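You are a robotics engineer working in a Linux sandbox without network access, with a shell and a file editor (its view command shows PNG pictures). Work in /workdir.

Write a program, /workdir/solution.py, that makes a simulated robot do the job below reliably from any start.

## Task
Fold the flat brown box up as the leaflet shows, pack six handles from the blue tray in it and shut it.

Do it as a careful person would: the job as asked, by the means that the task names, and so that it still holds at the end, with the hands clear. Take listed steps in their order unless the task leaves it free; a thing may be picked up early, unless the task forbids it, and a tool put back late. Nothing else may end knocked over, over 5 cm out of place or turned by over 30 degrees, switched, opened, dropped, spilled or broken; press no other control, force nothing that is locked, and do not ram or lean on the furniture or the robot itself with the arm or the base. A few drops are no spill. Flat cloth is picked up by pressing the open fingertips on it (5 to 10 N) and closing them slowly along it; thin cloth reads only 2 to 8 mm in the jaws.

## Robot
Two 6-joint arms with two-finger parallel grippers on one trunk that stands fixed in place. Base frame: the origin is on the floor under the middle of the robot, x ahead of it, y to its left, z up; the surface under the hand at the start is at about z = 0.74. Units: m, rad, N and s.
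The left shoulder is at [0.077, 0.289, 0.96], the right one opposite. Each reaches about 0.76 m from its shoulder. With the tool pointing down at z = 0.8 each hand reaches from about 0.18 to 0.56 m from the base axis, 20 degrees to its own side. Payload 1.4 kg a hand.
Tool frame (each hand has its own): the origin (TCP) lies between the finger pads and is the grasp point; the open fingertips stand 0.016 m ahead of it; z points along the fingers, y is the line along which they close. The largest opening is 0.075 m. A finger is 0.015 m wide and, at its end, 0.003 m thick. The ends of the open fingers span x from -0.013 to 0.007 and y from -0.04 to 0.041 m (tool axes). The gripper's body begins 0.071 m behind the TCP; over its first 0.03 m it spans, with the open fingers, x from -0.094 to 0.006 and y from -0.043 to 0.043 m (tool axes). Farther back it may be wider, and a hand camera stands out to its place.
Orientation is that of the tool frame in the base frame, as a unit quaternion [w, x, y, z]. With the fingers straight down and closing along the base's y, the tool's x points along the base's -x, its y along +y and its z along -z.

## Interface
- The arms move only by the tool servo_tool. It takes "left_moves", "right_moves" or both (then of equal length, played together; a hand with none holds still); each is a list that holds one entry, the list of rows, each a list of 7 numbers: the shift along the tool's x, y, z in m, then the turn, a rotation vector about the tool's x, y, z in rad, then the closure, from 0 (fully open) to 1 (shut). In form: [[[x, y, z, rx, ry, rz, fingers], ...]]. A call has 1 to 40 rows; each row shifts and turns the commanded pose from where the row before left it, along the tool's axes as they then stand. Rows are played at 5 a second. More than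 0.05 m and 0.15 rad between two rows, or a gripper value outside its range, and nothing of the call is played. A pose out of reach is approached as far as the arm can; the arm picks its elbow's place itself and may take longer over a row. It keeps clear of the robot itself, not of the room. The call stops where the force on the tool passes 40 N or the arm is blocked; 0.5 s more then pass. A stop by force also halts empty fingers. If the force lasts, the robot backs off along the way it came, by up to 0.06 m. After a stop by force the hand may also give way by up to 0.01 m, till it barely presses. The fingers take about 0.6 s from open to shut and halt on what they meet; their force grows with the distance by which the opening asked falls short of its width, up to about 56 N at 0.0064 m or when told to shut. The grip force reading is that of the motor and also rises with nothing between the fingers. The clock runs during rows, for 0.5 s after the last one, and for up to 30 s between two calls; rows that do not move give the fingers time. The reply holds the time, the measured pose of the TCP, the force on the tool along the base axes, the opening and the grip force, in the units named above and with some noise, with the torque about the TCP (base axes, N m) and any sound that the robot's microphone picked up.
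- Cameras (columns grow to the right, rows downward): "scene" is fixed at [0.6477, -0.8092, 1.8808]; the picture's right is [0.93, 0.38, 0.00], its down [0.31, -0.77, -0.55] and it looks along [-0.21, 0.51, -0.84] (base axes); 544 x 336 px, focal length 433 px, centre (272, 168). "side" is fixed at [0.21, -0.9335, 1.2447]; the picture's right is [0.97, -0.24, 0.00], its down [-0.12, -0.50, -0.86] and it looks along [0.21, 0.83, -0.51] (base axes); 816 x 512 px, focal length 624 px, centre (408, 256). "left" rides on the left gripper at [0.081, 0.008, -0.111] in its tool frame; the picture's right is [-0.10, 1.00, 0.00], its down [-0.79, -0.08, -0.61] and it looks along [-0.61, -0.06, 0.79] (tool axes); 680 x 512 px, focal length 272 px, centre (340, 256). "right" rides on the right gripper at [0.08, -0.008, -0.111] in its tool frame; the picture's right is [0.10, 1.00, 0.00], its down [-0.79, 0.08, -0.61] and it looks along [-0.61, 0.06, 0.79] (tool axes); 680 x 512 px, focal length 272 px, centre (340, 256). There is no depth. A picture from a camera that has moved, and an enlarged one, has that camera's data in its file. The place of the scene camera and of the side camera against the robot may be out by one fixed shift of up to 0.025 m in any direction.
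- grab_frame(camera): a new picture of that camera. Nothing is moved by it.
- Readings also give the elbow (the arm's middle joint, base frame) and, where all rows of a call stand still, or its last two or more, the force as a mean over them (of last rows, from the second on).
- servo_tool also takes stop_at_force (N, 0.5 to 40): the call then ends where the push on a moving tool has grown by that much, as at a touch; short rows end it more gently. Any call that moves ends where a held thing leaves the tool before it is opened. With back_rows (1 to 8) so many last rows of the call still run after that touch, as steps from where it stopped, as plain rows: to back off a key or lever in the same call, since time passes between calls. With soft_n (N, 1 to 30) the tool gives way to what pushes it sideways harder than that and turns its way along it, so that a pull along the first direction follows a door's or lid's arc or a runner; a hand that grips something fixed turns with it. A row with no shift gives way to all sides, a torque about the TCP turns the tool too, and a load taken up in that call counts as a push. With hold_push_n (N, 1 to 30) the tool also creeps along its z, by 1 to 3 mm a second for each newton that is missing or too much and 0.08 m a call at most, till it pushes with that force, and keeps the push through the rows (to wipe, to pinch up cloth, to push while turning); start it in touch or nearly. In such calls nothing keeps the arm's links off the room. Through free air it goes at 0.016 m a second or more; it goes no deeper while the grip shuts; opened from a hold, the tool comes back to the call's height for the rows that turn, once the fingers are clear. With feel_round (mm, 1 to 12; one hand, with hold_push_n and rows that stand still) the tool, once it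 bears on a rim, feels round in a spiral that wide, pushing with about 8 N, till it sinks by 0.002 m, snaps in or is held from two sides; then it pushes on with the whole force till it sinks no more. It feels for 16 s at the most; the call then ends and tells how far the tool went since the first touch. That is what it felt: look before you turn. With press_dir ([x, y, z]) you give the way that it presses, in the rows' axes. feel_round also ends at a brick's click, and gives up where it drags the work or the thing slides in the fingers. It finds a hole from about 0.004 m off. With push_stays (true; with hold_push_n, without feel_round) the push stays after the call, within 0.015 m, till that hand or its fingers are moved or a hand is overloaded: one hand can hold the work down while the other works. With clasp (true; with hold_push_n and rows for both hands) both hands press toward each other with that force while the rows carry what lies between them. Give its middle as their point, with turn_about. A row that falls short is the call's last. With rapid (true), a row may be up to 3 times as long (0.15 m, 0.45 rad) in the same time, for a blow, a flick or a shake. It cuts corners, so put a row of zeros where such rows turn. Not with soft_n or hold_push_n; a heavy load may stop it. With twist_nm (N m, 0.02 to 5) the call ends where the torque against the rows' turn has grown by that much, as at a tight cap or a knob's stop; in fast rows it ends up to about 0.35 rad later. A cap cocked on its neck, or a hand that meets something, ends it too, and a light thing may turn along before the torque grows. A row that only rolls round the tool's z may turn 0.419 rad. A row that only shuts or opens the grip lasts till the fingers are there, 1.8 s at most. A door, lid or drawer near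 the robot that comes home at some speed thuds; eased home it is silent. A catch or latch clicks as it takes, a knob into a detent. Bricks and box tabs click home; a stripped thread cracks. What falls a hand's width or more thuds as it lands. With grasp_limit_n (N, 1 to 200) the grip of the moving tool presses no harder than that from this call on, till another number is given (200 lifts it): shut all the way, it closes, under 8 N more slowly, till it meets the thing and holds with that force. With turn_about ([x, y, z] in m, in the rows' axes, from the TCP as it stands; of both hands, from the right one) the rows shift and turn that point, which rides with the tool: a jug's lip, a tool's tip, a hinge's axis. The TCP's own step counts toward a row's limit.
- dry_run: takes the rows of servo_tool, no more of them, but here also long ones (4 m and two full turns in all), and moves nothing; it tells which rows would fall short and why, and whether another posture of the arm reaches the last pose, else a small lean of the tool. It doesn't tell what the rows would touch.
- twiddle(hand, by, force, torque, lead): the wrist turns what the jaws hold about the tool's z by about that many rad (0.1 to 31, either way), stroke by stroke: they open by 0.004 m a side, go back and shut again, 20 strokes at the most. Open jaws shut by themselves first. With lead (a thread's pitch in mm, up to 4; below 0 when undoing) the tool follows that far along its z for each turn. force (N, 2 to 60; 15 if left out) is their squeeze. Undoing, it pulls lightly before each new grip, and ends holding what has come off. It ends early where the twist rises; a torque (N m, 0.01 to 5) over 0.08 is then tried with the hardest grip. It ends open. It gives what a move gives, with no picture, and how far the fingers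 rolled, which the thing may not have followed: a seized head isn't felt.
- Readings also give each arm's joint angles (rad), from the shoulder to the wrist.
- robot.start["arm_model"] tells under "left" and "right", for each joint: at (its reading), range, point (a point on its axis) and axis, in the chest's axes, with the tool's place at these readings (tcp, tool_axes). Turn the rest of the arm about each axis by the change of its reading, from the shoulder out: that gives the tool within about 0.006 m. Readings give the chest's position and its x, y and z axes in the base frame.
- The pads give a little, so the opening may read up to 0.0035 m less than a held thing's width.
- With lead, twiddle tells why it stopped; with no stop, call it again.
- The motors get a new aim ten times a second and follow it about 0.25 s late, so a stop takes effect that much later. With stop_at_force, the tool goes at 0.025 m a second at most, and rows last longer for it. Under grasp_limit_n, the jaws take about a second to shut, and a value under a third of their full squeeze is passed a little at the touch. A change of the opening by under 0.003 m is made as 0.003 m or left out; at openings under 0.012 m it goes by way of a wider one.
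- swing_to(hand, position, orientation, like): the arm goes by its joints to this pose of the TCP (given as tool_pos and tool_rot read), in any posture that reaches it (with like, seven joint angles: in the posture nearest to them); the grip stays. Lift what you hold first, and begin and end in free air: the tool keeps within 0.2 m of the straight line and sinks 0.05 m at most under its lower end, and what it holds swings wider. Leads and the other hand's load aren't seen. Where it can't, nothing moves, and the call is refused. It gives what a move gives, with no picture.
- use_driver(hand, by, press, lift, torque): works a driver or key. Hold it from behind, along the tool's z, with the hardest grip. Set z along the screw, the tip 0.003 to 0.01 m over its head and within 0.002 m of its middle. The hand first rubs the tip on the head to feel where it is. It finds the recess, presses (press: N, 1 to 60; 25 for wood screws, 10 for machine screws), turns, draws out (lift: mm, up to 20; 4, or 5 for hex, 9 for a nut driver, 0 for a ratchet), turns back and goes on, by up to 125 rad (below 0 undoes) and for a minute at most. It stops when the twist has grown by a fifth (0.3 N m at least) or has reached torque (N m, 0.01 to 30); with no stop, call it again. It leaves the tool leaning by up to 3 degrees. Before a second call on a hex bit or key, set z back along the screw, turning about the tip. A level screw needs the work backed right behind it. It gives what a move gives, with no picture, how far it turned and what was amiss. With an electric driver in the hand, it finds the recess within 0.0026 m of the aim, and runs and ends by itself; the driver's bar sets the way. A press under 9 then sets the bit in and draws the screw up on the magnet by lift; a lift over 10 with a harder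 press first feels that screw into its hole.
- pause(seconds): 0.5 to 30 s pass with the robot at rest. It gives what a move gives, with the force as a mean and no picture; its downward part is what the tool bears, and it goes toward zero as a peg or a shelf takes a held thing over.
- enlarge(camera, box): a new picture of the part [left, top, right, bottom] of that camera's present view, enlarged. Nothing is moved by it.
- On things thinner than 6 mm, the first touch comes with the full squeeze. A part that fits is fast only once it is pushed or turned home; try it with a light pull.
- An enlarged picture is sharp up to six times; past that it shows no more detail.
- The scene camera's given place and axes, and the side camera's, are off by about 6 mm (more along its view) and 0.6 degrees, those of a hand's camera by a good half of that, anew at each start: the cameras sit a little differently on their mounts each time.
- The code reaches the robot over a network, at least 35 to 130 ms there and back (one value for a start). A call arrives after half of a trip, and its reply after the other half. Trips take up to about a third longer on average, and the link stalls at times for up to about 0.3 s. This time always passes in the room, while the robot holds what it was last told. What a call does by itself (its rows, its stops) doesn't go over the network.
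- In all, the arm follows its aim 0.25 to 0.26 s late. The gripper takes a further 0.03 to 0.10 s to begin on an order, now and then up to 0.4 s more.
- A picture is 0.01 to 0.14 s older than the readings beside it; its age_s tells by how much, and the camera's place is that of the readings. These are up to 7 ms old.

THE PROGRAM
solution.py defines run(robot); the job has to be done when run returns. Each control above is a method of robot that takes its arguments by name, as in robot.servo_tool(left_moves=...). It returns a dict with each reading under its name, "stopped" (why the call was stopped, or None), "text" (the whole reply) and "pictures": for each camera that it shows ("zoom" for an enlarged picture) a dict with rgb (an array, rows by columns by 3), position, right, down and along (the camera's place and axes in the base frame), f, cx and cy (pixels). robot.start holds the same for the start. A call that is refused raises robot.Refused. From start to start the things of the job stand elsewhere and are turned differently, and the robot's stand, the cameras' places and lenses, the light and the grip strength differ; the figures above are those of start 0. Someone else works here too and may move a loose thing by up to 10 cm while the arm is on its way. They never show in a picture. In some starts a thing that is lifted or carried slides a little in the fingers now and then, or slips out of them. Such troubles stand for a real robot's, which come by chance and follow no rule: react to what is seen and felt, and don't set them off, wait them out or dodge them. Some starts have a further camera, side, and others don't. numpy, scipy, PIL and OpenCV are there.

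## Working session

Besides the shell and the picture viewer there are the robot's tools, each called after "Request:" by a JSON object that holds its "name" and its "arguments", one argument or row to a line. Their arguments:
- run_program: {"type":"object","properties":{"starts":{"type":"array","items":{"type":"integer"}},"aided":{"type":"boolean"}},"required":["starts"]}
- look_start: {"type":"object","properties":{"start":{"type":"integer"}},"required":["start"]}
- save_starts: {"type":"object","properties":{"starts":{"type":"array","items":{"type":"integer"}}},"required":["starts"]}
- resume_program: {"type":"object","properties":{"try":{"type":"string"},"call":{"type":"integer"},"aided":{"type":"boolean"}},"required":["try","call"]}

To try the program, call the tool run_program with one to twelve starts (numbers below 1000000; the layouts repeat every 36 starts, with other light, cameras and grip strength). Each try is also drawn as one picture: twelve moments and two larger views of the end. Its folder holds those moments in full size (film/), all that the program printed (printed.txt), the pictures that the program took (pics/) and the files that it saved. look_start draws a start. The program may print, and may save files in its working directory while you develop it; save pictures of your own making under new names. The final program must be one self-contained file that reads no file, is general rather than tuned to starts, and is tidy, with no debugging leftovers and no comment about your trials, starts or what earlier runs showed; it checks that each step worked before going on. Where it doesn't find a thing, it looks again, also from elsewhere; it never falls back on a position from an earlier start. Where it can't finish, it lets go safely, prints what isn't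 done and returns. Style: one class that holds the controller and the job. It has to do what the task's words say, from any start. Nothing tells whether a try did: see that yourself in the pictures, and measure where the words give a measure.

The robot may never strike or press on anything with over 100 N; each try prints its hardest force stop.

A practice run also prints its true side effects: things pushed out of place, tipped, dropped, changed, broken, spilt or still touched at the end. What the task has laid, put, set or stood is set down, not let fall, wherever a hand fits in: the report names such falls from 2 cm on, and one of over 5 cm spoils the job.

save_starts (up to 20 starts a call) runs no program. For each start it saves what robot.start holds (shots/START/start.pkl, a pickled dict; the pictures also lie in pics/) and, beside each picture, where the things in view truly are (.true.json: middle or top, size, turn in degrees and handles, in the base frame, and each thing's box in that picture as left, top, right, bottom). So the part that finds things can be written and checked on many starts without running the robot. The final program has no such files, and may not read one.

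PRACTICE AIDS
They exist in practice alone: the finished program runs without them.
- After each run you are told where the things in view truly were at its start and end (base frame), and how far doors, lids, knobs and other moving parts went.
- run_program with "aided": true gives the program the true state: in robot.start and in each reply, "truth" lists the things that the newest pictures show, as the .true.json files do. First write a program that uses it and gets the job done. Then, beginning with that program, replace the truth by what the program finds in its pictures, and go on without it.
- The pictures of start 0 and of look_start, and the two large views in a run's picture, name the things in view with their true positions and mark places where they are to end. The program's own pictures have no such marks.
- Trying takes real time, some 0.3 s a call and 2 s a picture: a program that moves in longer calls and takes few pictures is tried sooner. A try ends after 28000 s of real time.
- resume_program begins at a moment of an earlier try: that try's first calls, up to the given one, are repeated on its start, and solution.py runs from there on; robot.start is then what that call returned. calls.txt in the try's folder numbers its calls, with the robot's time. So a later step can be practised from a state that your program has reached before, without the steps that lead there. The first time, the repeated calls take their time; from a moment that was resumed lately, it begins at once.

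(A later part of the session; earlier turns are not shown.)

```bash
cd /workdir; cat src/c_ctl.py
```

```text
# ---------------------------------------------------------------- the controller and the job

ERRORS = {'left': slice(0, 9), 'right': slice(9, 18)}
PARK = {'left': pose([0.27, 0.27, 0.96], axes(-UP, [-1, 0, 0])), 'right': pose([0.27, -0.33, 0.96], axes(-UP, [-1, 0, 0]))}
LOCAL_SPREAD = np.r_[[0.0008] * 3, [rad(0.35)] * 3]
TRAVEL_HEIGHT, THINGS_TOP = TABLE + 0.11, TABLE + 0.032
MAP_STEP = 0.005
MAP = np.stack(np.meshgrid(np.arange(0.15, 0.8, MAP_STEP), np.arange(-0.7, 0.4, MAP_STEP), TABLE, indexing='ij'), -1)[:, :, 0]
# Where the box is best within the arms' reach (x, y, turn): for the work on its walls, on its lid and on its near wing.
WALL_STATION, LID_STATION, WING_STATION = A([0.39, -0.185, rad(4)]), A([0.41, -0.11, rad(-26)]), A([0.44, -0.14, rad(-12)])
FULL_WIDTH = 75
# How far across itself an edge is sought in each round of a fit (pixels), and from where the whole box is seen.
CLOSE, ROUGH = (14, 8, 5, 3, 3), (44, 30, 20, 12, 8, 5, 3, 3)
VANTAGES = (('right', (-125, -40, 225), 0, 25), ('left', (-60, 170, 205), -60, 25))
CALIBRATION = {'right': (((0, 0, 130), -UP, [-1, 0, 0]), ((0, -30, 100), [0.3, 0, -1], [0, -1, 0]), ((0, -30, 100), [0, 0.3, -1], [-0.3, 1, 0])),
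               'left': (((0, 110, 110), [0, -0.4, -1], [-1, 0, 0]), ((0, 130, 100), [0, -0.5, -1], [-0.3, 1, 0]))}
EARS = ['far front ear', 'far back ear', 'near back ear', 'near front ear']
LID = ['back', 'lid', 'flap']
FRONT = ['front', 'rim', 'inner', 'far front ear', 'near front ear']
LOCKED = dict(front=89.5, rim=82, inner=98)
# Where a tab may be pinched (on the flat blank, mm), a way along its crease, and how far the fingers may lean from that way.
PINCHES = {'flap': ([(0, -284)], (1, 0), (90, 78, 102, 66, 114))}
for _side, _k in (('far', 1), ('near', -1)):
    PINCHES[_side + ' wing'] = ([(_k * 107, -231), (_k * 107, -200)], (0, 1), (0, 15, 30, 45, 60, 75))
    for _end, _j in (('front', 1), ('back', -1)):
        PINCHES['%s %s ear' % (_side, _end)] = ([(_k * 108.5, _j * 111)], (-_k, 0), (0, 12, -12, 24, 36))
# Rolling the inner wall over: the inner fingertip's x and z, the roll, the outer one's x, and the push inward and down.
ROLL_OVER = ((-15, 73, -36, 18, 5, 3), (-22, 69, -36, 18, 4.5, 4), (-26, 63, -35, 16, 4, 5.5), (-29, 56, -33, 12, 3.5, 6.5),
             (-31, 48, -29, 8, 3, 8), (-31, 40, -22, 5, 3, 8.5))
SQUEEZE = ((-31, 32, -15, 4, 8.5), (-30, 25, -8, 3, 8), (-28, 18, -2, 2, 7), (-24, 12, 0, 2, 5))
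# Sliding down under the lid to its crease: the back wall's and the lid's angle, the way gone, the roll and the push.
SLIDE_UNDER = ((7, 7, 20, -42, 1), (10, 14, 32, -46, 1), (12, 24, 48, -52, 1), (14, 35, 62, -58, 1), (16, 45, 74, -62, 1),
               (16, 52, 86, -62, 1), (15, 55, 104, -62, 1), (14, 56, 123, -62, 1.6), (13, 56, 140, -62, 2), (14, 52, 154, -62, 2.5))
# Standing the back wall up: the fingertips' x, z and roll, and their push inward and up.
STAND_UP = ((47, 34, -60, 3, 1.5), (40, 38, -58, 4, 1.5), (31, 40, -54, 4.5, 1), (21, 40, -50, 5, 0.5), (11, 39, -46, 5, 0),
            (1, 38, -42, 5, 0), (1, 38, -42, 5, 0))
# Spreading the fingers behind the lid: the upper fingertip's x and z, the roll and the opening.
SPREADING = ((2, 56, -50, 24), (-7, 70, -56, 40), (-17, 86, -61, 56))
# Lowering the lid: its angle, and the push ahead and down.
LOWERING = ((30, 2, 1.2), (41, 1.3, 1.8), (51, 0.8, 2.2), (59, 0.6, 2.6), (66, 0.5, 2.8), (66, 0.3, 3))
SLOTS = [(u, v) for u in (37, -37) for v in (-40, 36, -2)]

# The ways in which a hand may do a step: for each option its tip poses and its cost. The hand has to clear these points
# of card in its first poses (in all, if checked is None), and pushes with about this force in the loaded ones.
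Reach = collections.namedtuple('Reach', 'hand options poses cost card checked force loaded margin',
                               defaults=(np.zeros((0, 3)), None, (0, 0, 0), slice(0), 0.008))
Choice = collections.namedtuple('Choice', 'worth option balls room free share')


class Unfinished(Exception):
    """A step that could not be done."""


class Lost(Exception):
    """The box is not where or how it was thought to be, or a hand met something."""


class BoxPacker:
    """Moves the arms, keeps track of the box and does the job step by step."""

    def __init__(self, robot):
        self.robot, self.reading = robot, robot.start
        self.command = {hand: self.measured(hand) for hand in HANDS}
        self.width = {hand: FULL_WIDTH for hand in HANDS}
        self.trim = {hand: np.zeros(6) for hand in HANDS}
        self.local = {hand: np.zeros(6) for hand in HANDS}
        self.angles = {name: 0.0 for name in HINGES}
        self.extra = {hand: np.zeros(3) for hand in HANDS}
        self.mount, self.wood, self.grasp = {}, {}, {}
        self.clicks, self.adrift, self.calibrated = 0, set(), set()
        self.empty, self.askew, self.loose = SLOTS, [], []
        self.holder, self.chosen, self.shunned = 'left', [], collections.Counter()
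        self.free = self.table_edge = None
        self.start_estimate(A([0.43, -0.18, 0]), [0.05, 0.07, 0.25])

    # ------------------------------------------------------------ what is known

    def start_estimate(self, place, spread):
        """Sets up the estimate: each arm's errors, which nearly cancel at the work, and the box's place."""
        self.state, self.cover = np.r_[np.zeros(18), place], np.diag(np.r_[np.zeros(18), spread] ** 2)
        work = pose([place[0], place[1], TABLE + 0.02], axes(-UP, [-1, 0, 0]))
        for hand, part in ERRORS.items():
            site = work if hand == 'right' else pose([0, 0.15, 0]) @ work
            self.state[part][:6] = JOINT_OFFSET
            spread = np.diag(np.r_[JOINT_SPREAD, [0.004 if hand == 'right' else 0.012] * 3])
            spread[6:, :6] = -posture(hand, site)['J'][:3] * JOINT_SPREAD
            self.state[part][6:] = -posture(hand, site)['J'][:3] @ JOINT_OFFSET
            self.cover[part, part] = spread @ spread.T

    @property
    def B(self):
        return place_pose(self.state[-3:])

    def doubt(self, shift, turn):
        """The box may have moved by about so many millimetres and degrees."""
        self.cover[-3:, -3:] += np.diag([shift / 1000, shift / 1000, rad(turn)]) ** 2

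    def read(self, reply):
        self.reading = reply
        self.clicks += reply['text'].count('click')

    def measured(self, hand):
        w, x, y, z = self.reading[hand + '_tool_rot']
        return pose(self.reading[hand + '_tool_pos'], Rotation.from_quat([x, y, z, w]).as_matrix())

    def gap(self, hand):
        return self.reading[hand + '_finger_gap'] * 1000

    def tool(self, hand):
        return nudged(true_tool(hand, self.measured(hand), self.state[ERRORS[hand]]), self.local[hand])

    def tip(self, hand):
        """The pose of the point between the fingertips, in the box frame."""
        return inv(self.B) @ self.tool(hand) @ TIP

    # ------------------------------------------------------------ moving

    def aim(self, hand, tip, force=(0, 0, 0), at=None):
        """The command that puts the fingertips at tip and lets them push there, or at another point (box frame)."""
        B, errors = self.B, self.state[ERRORS[hand]]
        T = pose(-errors[6:]) @ nudged(B @ tip @ inv(TIP), -self.local[hand]) @ inv(FINGER_SET)
        arm, force = posture(hand, T), B[:3, :3] @ force
        lever = move(B, tip[:3, 3] if at is None else at) - (B @ tip @ inv(TIP))[:3, 3]
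        q = arm['q'] - errors[:6] - sag(T, arm['J']) + self.trim[hand] + give(arm, force, lever)[0]
        return eased(hand, forward(hand, q), LEAST_SLACK / 2, 0.01)

    def toward(self, hand, tip):
        """The command for a pose in free air, leant as far as the arm needs."""
        return eased(hand, self.aim(hand, inv(self.B) @ eased(hand, self.B @ tip @ inv(TIP)) @ TIP))

    def play(self, hand, path, stride=0.04, **options):
        """Plays (command, width in millimetres) pairs, with rows put in between as needed."""
        steps, last = [], self.command[hand]
        for target, width in path:
            step = difference(target, last)
            count = int(max(norm(step[:3]) / stride, norm(step[3:]) / 0.14)) + 1
            steps += [(nudged(last, step * k / count), width) for k in range(1, count + 1)]
            last, self.width[hand] = target, width
        while steps:
            poses = [self.command[hand]] + [T for T, _ in steps[:40]]
            rows = [[*map(float, difference(inv(a) @ b, np.eye(4))), float(np.clip(1 - width / FULL_WIDTH, 0, 1))]
                    for a, b, (_, width) in zip(poses, poses[1:], steps)]
            self.read(self.robot.servo_tool(**{hand + '_moves': [rows]}, **options))
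            stopped, short = self.reading['stopped'], re.search(r'\(row (\d+):.*short by ([\d.]+) m and ([\d.]+) rad', self.reading['text'])
            if stopped:
                self.command[hand] = self.measured(hand)
                if 'force' in stopped or 'blocked' in stopped:
                    raise Lost(stopped)
                row = re.search(r'row (\d+)', stopped)
                return self.play(hand, steps[max(int(row[1]) - 1, 1) if row else 40:], **options)
            if not short:
                self.command[hand], steps = poses[-1], steps[40:]
                continue
            row, shift, turn = int(short[1]), float(short[2]), float(short[3])
            back = difference(poses[row - 1], poses[row])
            self.command[hand] = nudged(poses[row], back * min(1, max(shift / (norm(back[:3]) + 1e-6), turn / (norm(back[3:]) + 0.05))))
            self.adrift.add(hand)
            if shift > 0.008 or turn > 0.06:
                raise Lost('out of reach')
            return self.play(hand, steps[row:], **options)

    def go(self, hand, *commands, width=None, rest=0, **options):
        width = self.width[hand] if width is None else width
        self.play(hand, [(T, width) for T in commands + commands[-1:] * rest], **options)

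    def grip(self, hand, width, **options):
        self.go(hand, self.command[hand], width=width, **options)

    def wait(self, seconds):
        self.read(self.robot.pause(seconds=seconds))

    def glide(self, hand, target):
        """Commands that slow down on the way to the target."""
        return [nudged(self.command[hand], difference(target, self.command[hand]) * share) for share in (0.45, 0.72, 0.88, 0.96, 1)]

    def travel(self, hand, target, width=None, height=TRAVEL_HEIGHT):
        """Goes through free air to a command: up, across by the joints, and down."""
        lag = difference(self.measured(hand), self.command[hand])
        if norm(lag[3:]) > rad(1.5) or norm(lag[:3]) > 0.02:
            self.command[hand] = self.measured(hand)
        other, ways = HANDS[hand == 'left'], []
        card = self.card_balls(self.card())
        others = A([arm_balls(other, T) for T in (self.measured(other), self.command[other])])
        for rise in (0, 0.04, 0.08, 0.13):
            lifted = lambda T: eased(hand, raised(T, max(0.0, height + rise - T[2, 3]) * 1000))
            q0, q1 = posture(hand, lifted(self.command[hand]))['q'], posture(hand, lifted(target))['q']
            count = int(max(abs(q1 - q0).max() / 0.11, norm(target[:3, 3] - self.command[hand][:3, 3]) / 0.04)) + 1
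            across = [lifted(forward(hand, q0 + (q1 - q0) * k / count)) for k in range(count + 1)]
            balls = A([arm_balls(hand, T) for T in across])
            ways.append((min(0.012, clearance(balls, card), arm_clearance(balls, others), body_clearance(balls)) - rise / 100, across))
            if ways[-1][0] > 0.01:
                break
        free, across = max(ways, key=lambda way: way[0])
        if free < 0.004:
            self.note('tight', None, hand, round(free * 1000))
        self.go(hand, *across, target, width=width, rest=1)
        if hand in self.adrift:
            self.reset_command(hand, target)

    def reset_command(self, hand, target):
        """After a row has fallen short, the command is not known exactly; a swing in free air sets it anew."""
        try:
            orientation = np.roll(Rotation.from_matrix(target[:3, :3]).as_quat(), 1)
            self.read(self.robot.swing_to(hand=hand, position=target[:3, 3].tolist(), orientation=orientation.tolist()))
            self.adrift.discard(hand)
        except self.robot.Refused:
            pass

    def approach(self, hand, tip, width, height=TRAVEL_HEIGHT):
        self.trim[hand], self.extra[hand] = np.zeros(6), np.zeros(3)
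        self.travel(hand, self.toward(hand, tip), width, height)

    def settle(self, hand, tip):
        """Goes to a pose in free air and takes out what the joints' friction leaves of the way."""
        self.go(hand, *self.glide(hand, self.aim(hand, tip)))
        for _ in range(2):
            miss = difference(tip, self.tip(hand))
            if norm(miss[:2]) < 0.0012 and abs(miss[2]) < 0.003 and norm(miss[3:]) < rad(0.6):
                break
            wanted = posture(hand, self.aim(hand, tip))['q'] - self.trim[hand]
            self.trim[hand] += np.clip(0.7 * (wanted - posture(hand, self.measured(hand))['q']), -0.05, 0.05)
            self.go(hand, self.aim(hand, tip), rest=1)

    def follow(self, hand, tip, at, width, force, limit=4, through=None, **options):
        """One step against springy card: pushes at a point, and learns how much more force the next step needs."""
        self.play(hand, [(self.aim(hand, tip, force + self.extra[hand], at if through is None else through), width)] * 2, **options)
        T = self.B @ tip @ inv(TIP)
        J = posture(hand, T)['J']
        J = self.B[:3, :3].T @ (J[:3] + cross(J[3:].T, move(self.B, at) - T[:3, 3]).T)
        miss = at - move(self.tip(hand) @ inv(tip), at)
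        self.note('follow', hand, np.round(force + self.extra[hand], 1), np.round(miss * 1000))
        extra = 0.8 * self.extra[hand] + 0.6 * np.linalg.solve(J / STIFFNESS @ J.T, miss)
        self.extra[hand] = extra * min(1, limit / norm(extra))
        return miss

    def lift_off(self, hand, height):
        """Takes a pressing hand straight up from where it really is."""
        tip = self.tip(hand)
        self.go(hand, self.aim(hand, raised(tip, 6)), self.toward(hand, raised(tip, height)), rest=1)

    def park(self, hand):
        if norm(difference(self.command[hand], PARK[hand])) > 0.01:
            self.travel(hand, PARK[hand], FULL_WIDTH)

    # ------------------------------------------------------------ planning

    def card(self, without=(), **angles):
        """Points on the card as it is folded now, or with some hinges at other angles (box frame)."""
        panels = panel_poses(np.eye(4), dict(self.angles, **angles))
        return np.vstack([move(panels[name], PANEL_POINTS[name]) for name in NAMES if name not in without or name == 'base'])

    def card_balls(self, card):
        """Balls at those points of card that stand above the table."""
        return np.c_[move(self.B, card), np.full(len(card), CARD / 2)][card[:, 2] > 0.012]

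    def room_on_table(self, balls):
        """How far an arm stays, but for its fingers, from the table and the things that stand on it."""
        balls = balls[..., 7:, :].reshape(-1, 4)
        beside = map_coordinates(self.free, (balls[:, :2] - MAP[0, 0, :2]).T / MAP_STEP, order=1, mode='nearest')
        things = np.hypot(np.maximum(beside, 0), np.maximum(balls[:, 2] - THINGS_TOP, 0))
        return float((np.minimum(things, balls[:, 2] - TABLE) - balls[:, 3]).min())

    def room(self, hand, tips):
        """The least room to its joints' limits that an arm has along a row of tip poses (base frame)."""
        errors = self.state[ERRORS[hand]]
        return joint_angles(hand, pose(-errors[6:]) @ tips @ inv(TIP), errors[:6])[1].min(-1)

    def rate(self, reach, within):
        """The options that are worth nearly as much as the best, by the room they leave to joint limits and card."""
        hand, card, rated, choices = reach.hand, self.card_balls(reach.card), [], []
        force = self.B[:3, :3] @ reach.force
        for option in reach.options:
            tips = A(reach.poses(option))
            room = self.room(hand, self.B @ tips)
            rated.append((min(room, 0.25) + min(room - 0.08, 0) * 5 - reach.cost(option)
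                          - 0.12 * self.shunned[hand, option], option, tips, room))
        for worth, option, tips, room in sorted(rated, key=lambda entry: -entry[0]):
            if choices and worth < max(choice.worth for choice in choices) - within:
                break
            tools = self.B @ tips @ inv(TIP)
            commands = [self.aim(hand, tip) for tip in tips] + [self.aim(hand, tip, reach.force) for tip in tips[reach.loaded]]
            real, balls = (A([arm_balls(hand, T) for T in poses]) for poses in (tools, commands))
            free = min(clearance(real[:reach.checked], card) - reach.margin,
                       min(body_clearance(balls[:len(tips)]), self.room_on_table(real)) - 0.008)
            share = min([1] + [give(posture(hand, T), force, [0, 0, -0.016])[1] for T in tools[reach.loaded]])
            choices.append(Choice(worth + min(free, 0) * 25 + min(free + 0.005, 0) * 50 + share - 1, option, balls, room, free, share))
        return sorted(choices, key=lambda choice: -choice.worth)

    def choose(self, reach):
        best = self.rate(reach, 0)[0]
        self.note('choose', reach.hand, best.option, 'room %.2f free %.0f' % (best.room, best.free * 1000))
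        self.chosen = [(reach.hand, best.option)]
        return best.option

    def choose_both(self, first, second, cost=lambda one, two: 0):
        """The best options for two hands that work together and have to keep clear of each other."""
        pairs = [(one.worth + two.worth - cost(one.option, two.option), one, two)
                 for one, two in itertools.product(self.rate(first, 0.4), self.rate(second, 0.4))]
        best = (-np.inf,)
        for worth, one, two in sorted(pairs, key=lambda pair: -pair[0]):
            if worth > best[0]:
                free = arm_clearance(one.balls, two.balls)
                best = max(best, (worth + min(free - 0.025, 0) * 10 + min(free - 0.01, 0) * 20, one, two, free), key=lambda pair: pair[0])
        self.best = best
        for reach, choice in zip((first, second), best[1:]):
            self.note('choose', reach.hand, choice.option, 'room %.2f free %.0f apart %.0f share %.2f' % (choice.room, choice.free * 1000, best[3] * 1000, choice.share))
        self.chosen = [(first.hand, best[1].option), (second.hand, best[2].option)]
        return best[1].option, best[2].option

    def arrange(self, station, bearing=(), swept=(), reaches=(), slack=0.025):
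        """Brings the box as near to a station as the table and the things on it allow, unless it is about there.

        The points in bearing will be pressed on, those in swept must be free for a finger (mm), and the arms need room for the reaches.
        """
        def spread(points, places):
            turned = (points[:, 0] + 1j * points[:, 1]) * np.exp(1j * places[:, 2:]) + places[:, :1] + 1j * places[:, 1:2]
            return np.stack([turned.real, turned.imag])

        def gaps(points, places):
            cells = (spread(points, places) - MAP[0, 0, :2, None, None]) / MAP_STEP
            return map_coordinates(self.free, cells, order=1).min(1, initial=1)

        def distance(places):
            boxes = A([place_pose(place) for place in places])[:, None, None]
            rooms = [self.room(reach.hand, boxes @ [reach.poses(option) for option in reach.options]).max(1) for reach in reaches]
            strain = sum(np.maximum(0.22 - room, 0) for room in rooms)
            return norm((places - station) * [1, 1, 0.3], axis=1) + abs(places[:, 2] - station[2]) * 0.1 + 0.6 * strain

        def better_place():
            turns = rad(np.arange(-30, 21, 2)) if self.standing_sides() else here[:, 2]
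            places = A(list(itertools.product(np.arange(0.34, 0.53, 0.01), np.arange(-0.32, -0.05, 0.01), turns)))
            places = places[(borne(places) > 0.004) & (gaps(np.vstack([outline, swept]), places) > 0.013)]
            for share in (0.15, 0.3, 0.5, 0.75):
                places = places[gaps(outline, here + (places - here) * share) > min(0.01, gaps(outline, here)[0] - 0.003)]
            fine = borne(here)[0] > 0 and gaps(swept, here)[0] > 0.008
            if len(places):
                distances = distance(places)
                if not fine or distances.min() + slack < distance(here)[0]:
                    return places[distances.argmin()]

        here, card = self.state[None, -3:].copy(), self.card()[::2]
        outline, swept = card[card[:, 2] < 0.04, :2], A(swept).reshape(-1, 2) / 1000
        borne = lambda places: spread(A([(-35, 70), (-25, -80), *bearing]) / 1000, places)[0].min(1) - self.table_edge
        if len(swept) or better_place() is not None:
            self.survey()
            place = better_place()
            if place is not None:
                self.note('arrange', None, np.round(here[0] * [1000, 1000, 57.3]), np.round(place * [1000, 1000, 57.3]))
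                self.carry(place)

    def note(self, *words):
        pass

    # ------------------------------------------------------------ looking

    def picture(self, hand):
        view, gap = colours(self.robot.grab_frame(camera=hand)['pictures'][hand]), self.gap(hand) / 1000
        if hand not in self.mount:
            self.mount[hand] = fit_mount(view, inv(self.measured(hand)) @ camera_pose(view), gap)
            self.wood[hand] = wood_colour(view)
        return dict(prepare(view, self.wood[hand], self.mount[hand], gap), hand=hand, tool=self.measured(hand))

    def cameras(self, views, state=None):
        """The cameras' poses for a state that begins with the tool's passing error in each view."""
        state = np.r_[np.zeros(6 * len(views)), self.state] if state is None else state
        return [nudged(true_tool(view['hand'], view['tool'], state[-21:][ERRORS[view['hand']]]), state[6 * k:6 * k + 6])
                @ self.mount[view['hand']] for k, view in enumerate(views)]

    def fit(self, views, place, angles, hinges, reaches):
        """Fits the box to pictures from a guess, and tells how well the outcome explains them."""
        state = np.r_[np.zeros(6 * len(views)), self.state[:-3], place]
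        cover, jump = np.diag(np.r_[np.tile(LOCAL_SPREAD, len(views)) ** 2, np.zeros(21)]), place - self.state[-3:]
        cover[-21:, -21:] = self.cover
        cover[-3:, -3:] += np.diag(jump ** 2 + norm(jump[:2]) ** 2 * A([0.3, 0.3, 10]))
        parents = [parent for name in hinges for parent in PANELS[name]['chain']]
        free = {name: 8 if name in hinges else 3 if name in parents else 0.5 + (angles[name] > 5) for name in HINGES}
        found = fit_box(views, lambda x: self.cameras(views, x), state, cover, angles, free, reaches)
        shots, box = list(zip(views, self.cameras(views, found['state']))), (place_pose(found['state'][-3:]), found['angles'])
        return dict(found, hinges=hinges, shots=shots, score=sum(area_score(*shot, *box) + edge_score(*shot, *box, None, 2) for shot in shots))

    def interpret(self, views, start, hinges, reaches):
        """The state of the box that explains the pictures best, near this place and with any angles of these hinges."""
        best, score = self.fit(views, start, self.angles, hinges, reaches), lambda found: found['score']
        for _ in range(3):
            shots, place = best['shots'], best['state'][-3:]
            angles = scan_hinges(shots, place_pose(place), best['angles'], hinges)
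            guesses = [(start, angles)] * (angles != best['angles'])
            if best['share'] < 0.85:
                near = [place + A(step) * [0.007, 0.007, rad(3)] for step in itertools.product((0, -1, 1, -2, 2), repeat=3)]
                near.sort(key=lambda tried: 300 * norm((tried - place) * [1, 1, 0.1])
                          - sum(area_score(*shot, place_pose(tried), angles) for shot in shots))
                guesses += [(tried, known) for tried in near[:3] for known in [self.angles] + [angles] * bool(hinges)]
            other = max([best] + [self.fit(views, *guess, hinges, reaches) for guess in guesses], key=score)
            if score(other) < score(best) + 2:
                break
            best = other
        return best

    def accept(self, views, found):
        """Takes over a fit, if enough of the box's edges are where it puts them."""
        self.note('seen', None, views, found['hinges'], found)
        if found['share'] < 0.5 or found['good'] < 25:
            raise Lost('the box is not seen as expected')
        self.local.update({view['hand']: found['state'][6 * k:6 * k + 6] for k, view in enumerate(views)})
        self.state, self.cover, self.angles = found['state'][-21:], found['cover'][-21:, -21:], found['angles']

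    def look(self, hand, hinges=(), reaches=CLOSE):
        """Corrects the box's place and its hinges' angles by a picture from where the hand is."""
        views, before = [self.picture(hand)], self.state[-3:].copy()
        self.accept(views, self.interpret(views, before, hinges, reaches))
        if norm((self.state[-3:] - before) * [1, 1, 0.15]) > 0.03 and reaches == CLOSE:
            raise Lost('the box has moved')

    def view_from(self, hand, point, heading, pitch):
        """A picture with the fingertips at a point (box frame, mm), leaning toward a heading."""
        self.park(HANDS[hand == 'left'])
        self.approach(hand, pose(mm(*point), rot(UP * rad(heading)) @ rot([0, -rad(pitch), 0]) @ axes(-UP, [-1, 0, 0])), FULL_WIDTH)
        return self.picture(hand)

    def search(self, views, hinges):
        """The best fit from where the box was last and from wherever else the pictures show much card."""
        last = self.state[-3:]
        fits = [self.interpret(views, last, hinges, ROUGH)]
        if fits[0]['share'] < 0.8 or fits[0]['good'] < 100:
            places = scan_places(list(zip(views, self.cameras(views))), self.card(), last[2])
            fits += [self.interpret(views, place, hinges, ROUGH) for place in places]
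        return max(fits, key=lambda found: found['score'] - norm((found['state'][-3:] - last) * [60, 60, 15]))

    def inspect(self, hinges):
        """Looks for the box from high above, and from elsewhere if it is not found; both hands look once their errors are known."""
        for shift in ((0, 0, 0), (20, -90, 0), (50, 80, 0)):
            views = [self.view_from(hand, np.add(point, shift), *lean) for hand, point, *lean in VANTAGES
                     if hand == 'right' or hand in self.calibrated]
            self.doubt(6, 3)
            try:
                return self.accept(views, self.search(views, hinges))
            except Lost:
                hinges = [name for name in HINGES if name in hinges or self.angles[name] > 5]
        raise Unfinished('the box is not found')

    def overlook(self, hand, x, y, pitch):
        """A picture from high above, and the camera's pose."""
        self.travel(hand, eased(hand, pose([x, y, TABLE + 0.22], rot([0, -rad(pitch), 0]) @ axes(-UP, [-1, 0, 0]))), FULL_WIDTH)
        view = self.picture(hand)
        return view, self.cameras([view])[0]

    def survey(self):
        """Maps how far each spot of the table is from the things that stand on it, and finds the table's near edge."""
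        seen = {key: np.zeros(MAP.shape[:2], bool) for key in ('brown', 'blue', 'wood')}
        base = move(self.B, mm(*itertools.product((-60, -30, 0, 30, 60), (-50, -25, 0, 25), (3,))))
        self.park('left')
        for hand, x, y, pitch in (('right', 0.42, -0.38, 22), ('right', 0.32, -0.22, 0), ('right', 0.42, -0.2, 22), ('left', 0.40, 0.08, 12)):
            view, C = self.overlook(hand, x, y, pitch)
            card = pixels(view, C, base)
            card = sample(view['warmth'], card)[sample(view['brown'], card, 0) > 0]
            view['wood'] = view['warmth'] > (0.85 * np.median(card) if len(card) > 5 else np.inf)
            for key in seen:
                seen[key] |= sample(view[key], pixels(view, C, MAP), 0) > 0
        self.park('left')
        xs, ys = MAP[:, 0, 0], MAP[0, :, 1]
        if self.table_edge is None:
            self.table_edge = min(xs[np.argmax(seen['wood'][:, (ys > -0.45) & (ys < 0.05)].mean(1) > 0.7)], self.state[-3] - 0.12)
        free = cv2.morphologyEx(seen['brown'].astype(np.uint8), cv2.MORPH_CLOSE, np.ones((3, 3))) | (MAP[..., 0] < self.table_edge + 0.03)
        within = (abs(move(inv(self.B), MAP)[..., :2]) < mm(100, 90)).all(2)
        free = ((free | within) & ~seen['blue']).astype(np.uint8)
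        self.free = (cv2.distanceTransform(free, cv2.DIST_L2, 5) - cv2.distanceTransform(1 - free, cv2.DIST_L2, 5)) * MAP_STEP
        self.note('survey', None, round(self.table_edge, 3))

    def calibrate(self, hand, *views):
        """Looks at the blank from several sides, which tells an arm's errors."""
        self.park(HANDS[hand == 'left'])
        for point, z, x in views:
            self.approach(hand, pose(mm(*point), axes(z, x)), FULL_WIDTH)
            self.look(hand, reaches=ROUGH)
        self.calibrated.add(hand)
```

```bash
cd /workdir; sed -n 258,520p src/d_job.py
```

```text
            self.note('over', 'right', name)
            rest = max(rest, 0.64 * (end - 13))
            self.go('right', *turn(end, max(rest, start), -8), self.aim('right', at(max(rest, start))), rest=1)
        self.grip('right', 25)
        self.go('right', *[self.toward('right', self.tip('right') @ pose(mm(0, 0, -back))) for back in (6, 25, 45)], rest=1)
        self.angles[name] = rest
        self.unpin()
        self.look('right', [name])
        self.angles[name] = min(self.angles[name], rest if pinched else np.inf)
        self.note('off', 'right', name)

    def ear_reaches(self, name):
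        return [self.twist_reach(name, (0, 15), (157, 150), **{PANELS[name]['parent']: 88}),
                self.pin_reach(((0, 160), (-55, 160), (-35, 163), (55, 160), (0, 135), (-55, 135)), (0, 0, -12))]

    def fold_ear(self, name):
        self.arrange(WALL_STATION, [(-88, 73), (-88, -73)] if 'near' in name else [(-58, 163)])
        self.twist(name, *self.ear_reaches(name), **{PANELS[name]['parent']: 88})

    def base_pin(self):
        return self.pin_reach(list(itertools.product((0, -25, 25), (15, -5, 35))), (0, 0, -13), leans=((0, 12), (0, 23), (-15, 20), (-28, 14)))

    def wing_reaches(self, name):
        return self.twist_reach(name, (0, 10, 20), (157, 151, *range(140, int(self.angles[name]) + 70, -10))), self.base_pin()

    def fold_wing(self, name):
        """A wing turns farther than the wrist, so it may take two goes; the near one needs room beside the trunk."""
        cramped = lambda choice: choice.free < -0.012 or choice.room < 0.08
        if 'far' in name:
            self.arrange(LID_STATION)
        elif self.shunned or any(cramped(self.rate(reach, 0)[0]) for reach in self.wing_reaches(name)):
            self.arrange(WING_STATION, reaches=[self.base_pin()], slack=0.015)
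        self.twist(name, *self.wing_reaches(name))

    def fold_flap(self):
        self.arrange(LID_STATION)
        held = dict(back=self.angles['back'] - 8, lid=self.angles['lid'] - 7)
        self.twist('flap', self.twist_reach('flap', (0, 10), (100,), **held), self.rim_reach(), **held)

    # ------------------------------------------------------------ the front wall

    def front_reaches(self, keys, curls, **more):
        walls = [name for name in ('near side', 'far side') if move(self.B, PANELS[name]['point'])[0] > self.table_edge]
        return [self.reach('left', 'front', (10,), (0, -12, 12, -20), keys, **more),
                self.hold_reach('right', walls, (0, 22, -22), (0, -10, 10, -20, 20), force=(0, 0, -19),
                                sweep=[dict(front=92, rim=curl, inner=curl) for curl in curls])]

    def raise_reaches(self):
        return self.front_reaches(((115, 8, -42), (87, 7, -42), (0, 73, -36)), (9,), checked=1, force=(0, -4, 0))

    def push_front(self, stance, front, rim, inner, short, roll, force):
        """One step with the shut fingers behind the inner wall."""
        total = rad(front + rim + inner)
        place = self.fingers_at('front', stance, *behind((48.2, 6.8, 45), (front, rim, inner), short, roll), roll)
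        self.follow('left', *place, force * A([0, -np.sin(total), np.cos(total)]))

    def raise_front(self):
        """The right hand tips the box, so that the left one gets under the front wall and can stand it up."""
        self.arrange(WALL_STATION, swept=[(u, 200) for u in (-30, -10, 10)], reaches=self.raise_reaches()[:1], slack=0.09)
        pushing, holding = self.raise_reaches()
        stance, wall = self.choose_both(pushing, holding)
        at = lambda x, z, roll=-42: self.fingers_at('front', stance, x, z, roll)[0]
        self.hold(holding, wall)
        self.approach('left', raised(at(115, 8), 40), 0)
        self.look('left')
        self.settle('left', at(115, 8))
        self.go('right', self.aim('right', turn_about(mm(0, -330, 0), [rad(4), 0, 0]) @ self.grasp['right']), rest=1)
        self.go('left', *[self.aim('left', at(x, 7)) for x in (100, 87)])
        self.press_on('right', self.grasp['right'], [0, 0, -19])
        for front in (18, 28, 42, 58, 74, 88):
            self.push_front(stance, front, 9, 7, np.interp(front, [18, 60], [15, 25]), np.interp(front, [20, 90], [-42, -36]), 1.5)
        self.note('st', 'left')
        self.go('left', *[self.aim('left', at(x, z)) for x, z in ((20, 72), (55, 62), (85, 75), (90, 110))], rest=1)
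        self.let_go('right')
        self.angles['front'] = 42
        self.look('left', ['front'])
        self.note('off', 'left')

    def roll_reaches(self):
        """Rolling the inner wall over, holding the box meanwhile, and squeezing the wall shut."""
        return [*self.front_reaches(((60, 70, -40), (-15, 73, -36, 40), (-31, 40, -22, 38)), (9, 20, 32, 45), card=self.card(FRONT), force=(0, -6, -6)),
                self.reach('left', 'front', (10,), (0, -12, 12, -20), ((-28, 16, 0, 30), (-8, 9, 0, 10), (-8, 60, -10, 10)), card=self.card(FRONT))]

    def roll_front(self):
        """Stands the front wall up, rolls the inner wall over the ears and squeezes its tabs into their slots."""
        self.arrange(LID_STATION, swept=[(u, 100) for u in (-30, -10, 10)], reaches=self.roll_reaches()[::2])
        rolling, holding, squeezing = self.roll_reaches()
        worth = {choice.option: choice.worth for choice in self.rate(squeezing, np.inf)}
        stance, wall = self.choose_both(rolling, holding, lambda stance, wall: -min(worth[stance], 0))
        jaws = lambda x, z, roll, outer: self.fingers_at('front', stance, x, z, roll, (outer - x) / np.cos(rad(roll)))
        self.hold(holding, wall)
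        front, rim, inner = (self.angles[name] for name in ('front', 'rim', 'inner'))
        curled = rim + inner > 70
        x, z = behind((48.2, 6.8, 45), (front, rim, inner), 25, -40)
        tip, _, width = jaws(-12, 62, -20, 52) if curled else jaws(x + 14, z - 2, -40, x + 14)
        self.approach('left', pose(mm(0, 0 if curled else 20, 40)) @ tip, width)
        self.look('left')
        self.press_on('right', self.grasp['right'], [0, 0, -19])
        self.settle('left', tip)
        if curled:
            for key, inward in (((-20, 58, -22, 36), 1.5), ((-27, 55, -26, 20), 2.5), ((-31, 52, -29, 9), 3.5)):
                self.follow('left', *jaws(*key), A([0, -inward, -1]), grasp_limit_n=50)
        else:
            for angle in (*np.arange(front + 6, 84, 15), 90):
                self.push_front(stance, angle, max(rim, 9), max(inner, 7), 25, np.interp(angle, [20, 90], [-42, -36]), 1.5)
            for _ in range(2):
                self.push_front(stance, 90, max(rim, 25), max(inner, 10), 23, -36, 5.5)
        for x, z, roll, outer, inward, down in ROLL_OVER[4 * curled:]:
            self.follow('left', *jaws(x, z, roll, outer), A([0, -inward, -down]), 7, grasp_limit_n=50)
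        self.note('st', 'left')
        self.extra['left'][:2] = 0
        self.follow('left', *jaws(*ROLL_OVER[-1][:4]), A([0, -1.5, -8.5]), 4)
        self.let_go('right')
        self.park('right')
        self.note('save')
        self.lock_front(stance)

    def lock_front(self, stance):
        """Squeezes the doubled front wall till its tabs stand over their slots; a slackening grip then draws them down into them."""
        jaws = lambda x, z, roll, outer: self.fingers_at('front', stance, x, z, roll, (outer - x) / np.cos(rad(roll)))
        for x, z, roll, outer, down in SQUEEZE:
            self.follow('left', *jaws(x, z, roll, outer), A([0, -1, -down]), 4, grasp_limit_n=50)
        self.note('st', 'left')
        for width, height, down in ((20, 9, 14), (14, 17, 17), (14, 17, 20)):
            upright = jaws(-3.4, height, 0, -3.4)[0]
            self.go('left', self.aim('left', self.centred(upright), [0, 0, -1]), width=width, rest=2)
            self.grip('left', 0, rest=3, grasp_limit_n=200)
            self.go('left', self.aim('left', self.centred(upright), [0, 0, -down]), rest=2)
            self.note('st', 'left', self.clicks)
            for limit in (18, 12, 8):
                self.grip('left', 0, rest=4, grasp_limit_n=limit)
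                self.note('st', 'left', limit, self.clicks)
                if self.clicks:
                    break
            if self.clicks:
                break
        self.go('left', self.aim('left', self.tip('left')), rest=1)
        self.grip('left', 36 if self.clicks else 68, rest=1)
        self.lift_off('left', 70)
        self.doubt(4, 2)
        self.angles.update(LOCKED)
        self.look('left', ['front', 'rim', 'inner'])
        self.note('off', 'left')
        if not self.clicks and self.angles['front'] > 80:
            pinning = self.rim_reach(force=19)
            self.pin(pinning, self.choose(pinning))
            self.note('rim', 'left', self.clicks)
            self.unpin()

    def centred(self, tip):
        """Takes the front wall to have gone along with the left hand, which was meant to be at this pose."""
        self.state[-3:-1] += self.B[:2, 1] * (self.tip('left')[1, 3] - tip[1, 3])
        return tip

    # ------------------------------------------------------------ the lid

    def push_lid(self, stance, back, lid, short, roll, force, slant=0):
        """One step with the shut fingers behind the lid, short of the flap's end; a slanted push also draws it outward."""
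        place, way = self.fingers_at('back', stance, *behind((48.2, 181.7), (back, lid), short, roll), roll), rad(back + lid - slant)
        self.follow('right', *place, force * A([0, np.sin(way), np.cos(way)]))

    def lid_reaches(self):
        return [self.reach('right', 'back', (0,), (0, -12, 12, -22), ((258, 8, -42), (222, 5, -42), (190, 65, -52), (75, 110, -62), (-60, 140, -55)), checked=1, force=(0, 2, 0)),
                self.hold_reach('left', ('front',), (0,), (0, -12, 12, -24, 24), force=(0, -2, -18))]

    def raise_lid(self):
        """The left hand tips the box, so that the right one gets under the lid and can fold it up with the back wall."""
        pushing, holding = self.lid_reaches()
        self.arrange(LID_STATION, swept=[(0, -343), (0, 95)], reaches=(pushing, holding))
        stance, wall = self.choose_both(pushing, holding)
        at = lambda x, z, roll=-42: self.fingers_at('back', stance, x, z, roll)
        self.approach('right', raised(at(258, 8)[0], 50), 0)
        self.look('right')
        self.hold(holding, wall)
        self.settle('right', at(258, 8)[0])
        self.go('left', self.aim('left', raised(turn_about(mm(0, 78, 0), [-rad(7), 0, 0]) @ self.grasp['left'], 1)), rest=1)
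        self.go('right', *[self.aim('right', at(x, 7)[0]) for x in (243, 228, 212)])
        self.press_on('left', self.grasp['left'], [0, -2, -18])
        self.note('st', 'right')
        for step in SLIDE_UNDER:
            self.push_lid(stance, *step)
        self.note('st', 'right')
        for back in (27, 39, 51, 63, 74, 84, 86):
            self.push_lid(stance, back, 50, 154, back / 5 - 66, 3, 22)
        self.wait(3)
        self.go('right', *[self.aim('right', at(x, z, -52)[0]) for x, z in ((5, 66), (30, 58), (60, 48), (110, 60), (170, 90), (215, 120))], rest=1)
        self.let_go('left')
        self.angles.update(back=42, lid=20)
        self.inspect(LID)
        self.note('off', 'left')

    def open_lid(self):
        """Pushes a lid that leans over the box back again, while the left hand holds the box by its rim."""
        back, lid = self.angles['back'], self.angles['lid']
        keys = [(*behind((48.2, 142.3, 12), (back * share, lid * share, self.angles['flap']), 0, -100), 0) for share in (1, 0.85, 0.7, 0.55, 0.4, 0.25)]
        keys = [(keys[0][0] - 25, keys[0][1] + 45, 0), (keys[0][0] - 25, keys[0][1], 0)] + keys
        pinning = self.rim_reach()
        stance, side = self.choose_both(self.reach('right', 'back', (0,), (0, -12, 12, -24, 24, -36, 36), keys, checked=1), pinning)
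        self.park('right')
        self.pin(pinning, side)
        self.approach('right', self.fingers_at('back', stance, *keys[0])[0], 0)
        self.settle('right', self.fingers_at('back', stance, *keys[1])[0])
        for key in keys[2:]:
            self.follow('right', *self.fingers_at('back', stance, *key), A([0, -1, -0.5]), 2)
        self.wait(3)
        self.go('right', *[self.aim('right', self.fingers_at('back', stance, x - 10, z, roll)[0]) for x, z, roll in keys[:3:-1]])
        self.lift_off('right', 50)
        self.unpin()
        self.angles.update(back=back * 0.6, lid=lid * 0.6)
        self.inspect(LID)
        self.note('off', 'left')

    def astride(self, stance, lid):
        """One fingertip backs the upright back wall, and the other one holds the lid at an angle."""
        x, z = behind((48.2, np.interp(lid, (30, 66), (62, 56))), (90, lid), 0, -100)
        return self.fingers_at('back', stance, x + 1, z + 1, -deg(np.arctan2(z - 38.5, 0.4 - x)), np.hypot(z - 38.5, 0.4 - x))

    def lower_lid(self, stance, lid, ahead, down):
        """One step with the lid, which is pressed down while the back wall is pushed ahead."""
        tip, at, width = self.astride(stance, lid)
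        self.follow('right', tip, at, width, A([0, ahead, -down]), 2.5, A([*at[:2], 0.04]))

    def yielded(self, stance, lid):
        """How far the fingertip behind the back wall is ahead of its place."""
        tip, at, _ = self.astride(stance, lid)
        return move(self.tip('right') @ inv(tip), 2 * tip[:3, 3] - at)[1] - (2 * tip[:3, 3] - at)[1]

    def lid_angle(self):
        return self.angles['back'] + self.angles['lid']

    def on_flap(self, stance, lid, flap, length, off=0, shift=0):
        """The shut fingertips on the flap's outside, this far from its crease."""
        x, z = behind((48.2, 142.3, length), (90, lid, flap), 0, -100) + off * A([np.sin(rad(90 + lid + flap)), -np.cos(rad(90 + lid + flap))])
        return self.fingers_at('front', stance, -153 - x + 1.5 + shift * 1000, max(z, 55), -55)

    def on_rim(self, side, x, z, roll=-48):
        return self.fingers_at('front', side, x, z, roll)[0]

    def under_lid(self):
        """The fingertips' way down behind the leaning lid, to its lower end."""
        angles = self.angles['back'], self.angles['lid']
        return [(behind((48.2, 142.3), angles, 0, -100)[0] + 28, 115, -60),
                *[(*behind((48.2, length), angles, 0, -100) + [20, 0], -60) for length in (70, 35)], (60, 34, -60)]

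    def shut_reaches(self):
        keys = (*self.under_lid(), (47, 34, -60), (1, 38, -42), (-37, 98, -58, 72), (-69, 54, -13, 72))
        return [self.reach('right', 'back', (0,), (0, -12, 12), keys, checked=1, force=(0, 6, -4), loaded=slice(4, None)),
                self.rim_reach(((25, 135, -55), (-20, 100, -55), (-13, 58, -55)))]

    def shut_lid(self):
        """The right hand folds the lid down, while the left one holds the box and then tucks the flap in."""
        self.repeat('the lid is not open', 3, lambda: self.lid_angle() < 85, LID, self.open_lid)
        self.crease_flap()
        folding, pinning = self.shut_reaches()
        self.arrange(LID_STATION, reaches=(folding, pinning))
        stance, side = self.choose_both(folding, pinning)
        self.park('right')
        self.pin(pinning, side)
        way = [self.fingers_at('back', stance, *key)[0] for key in self.under_lid()]
        self.approach('right', way[0], 0)
        self.go('right', *[self.aim('right', tip) for tip in way[1:]], rest=1, stride=0.012)
        for x, z, roll, inward, up in STAND_UP:
            self.follow('right', *self.fingers_at('back', stance, x, z, roll), A([0, inward, up]))
```

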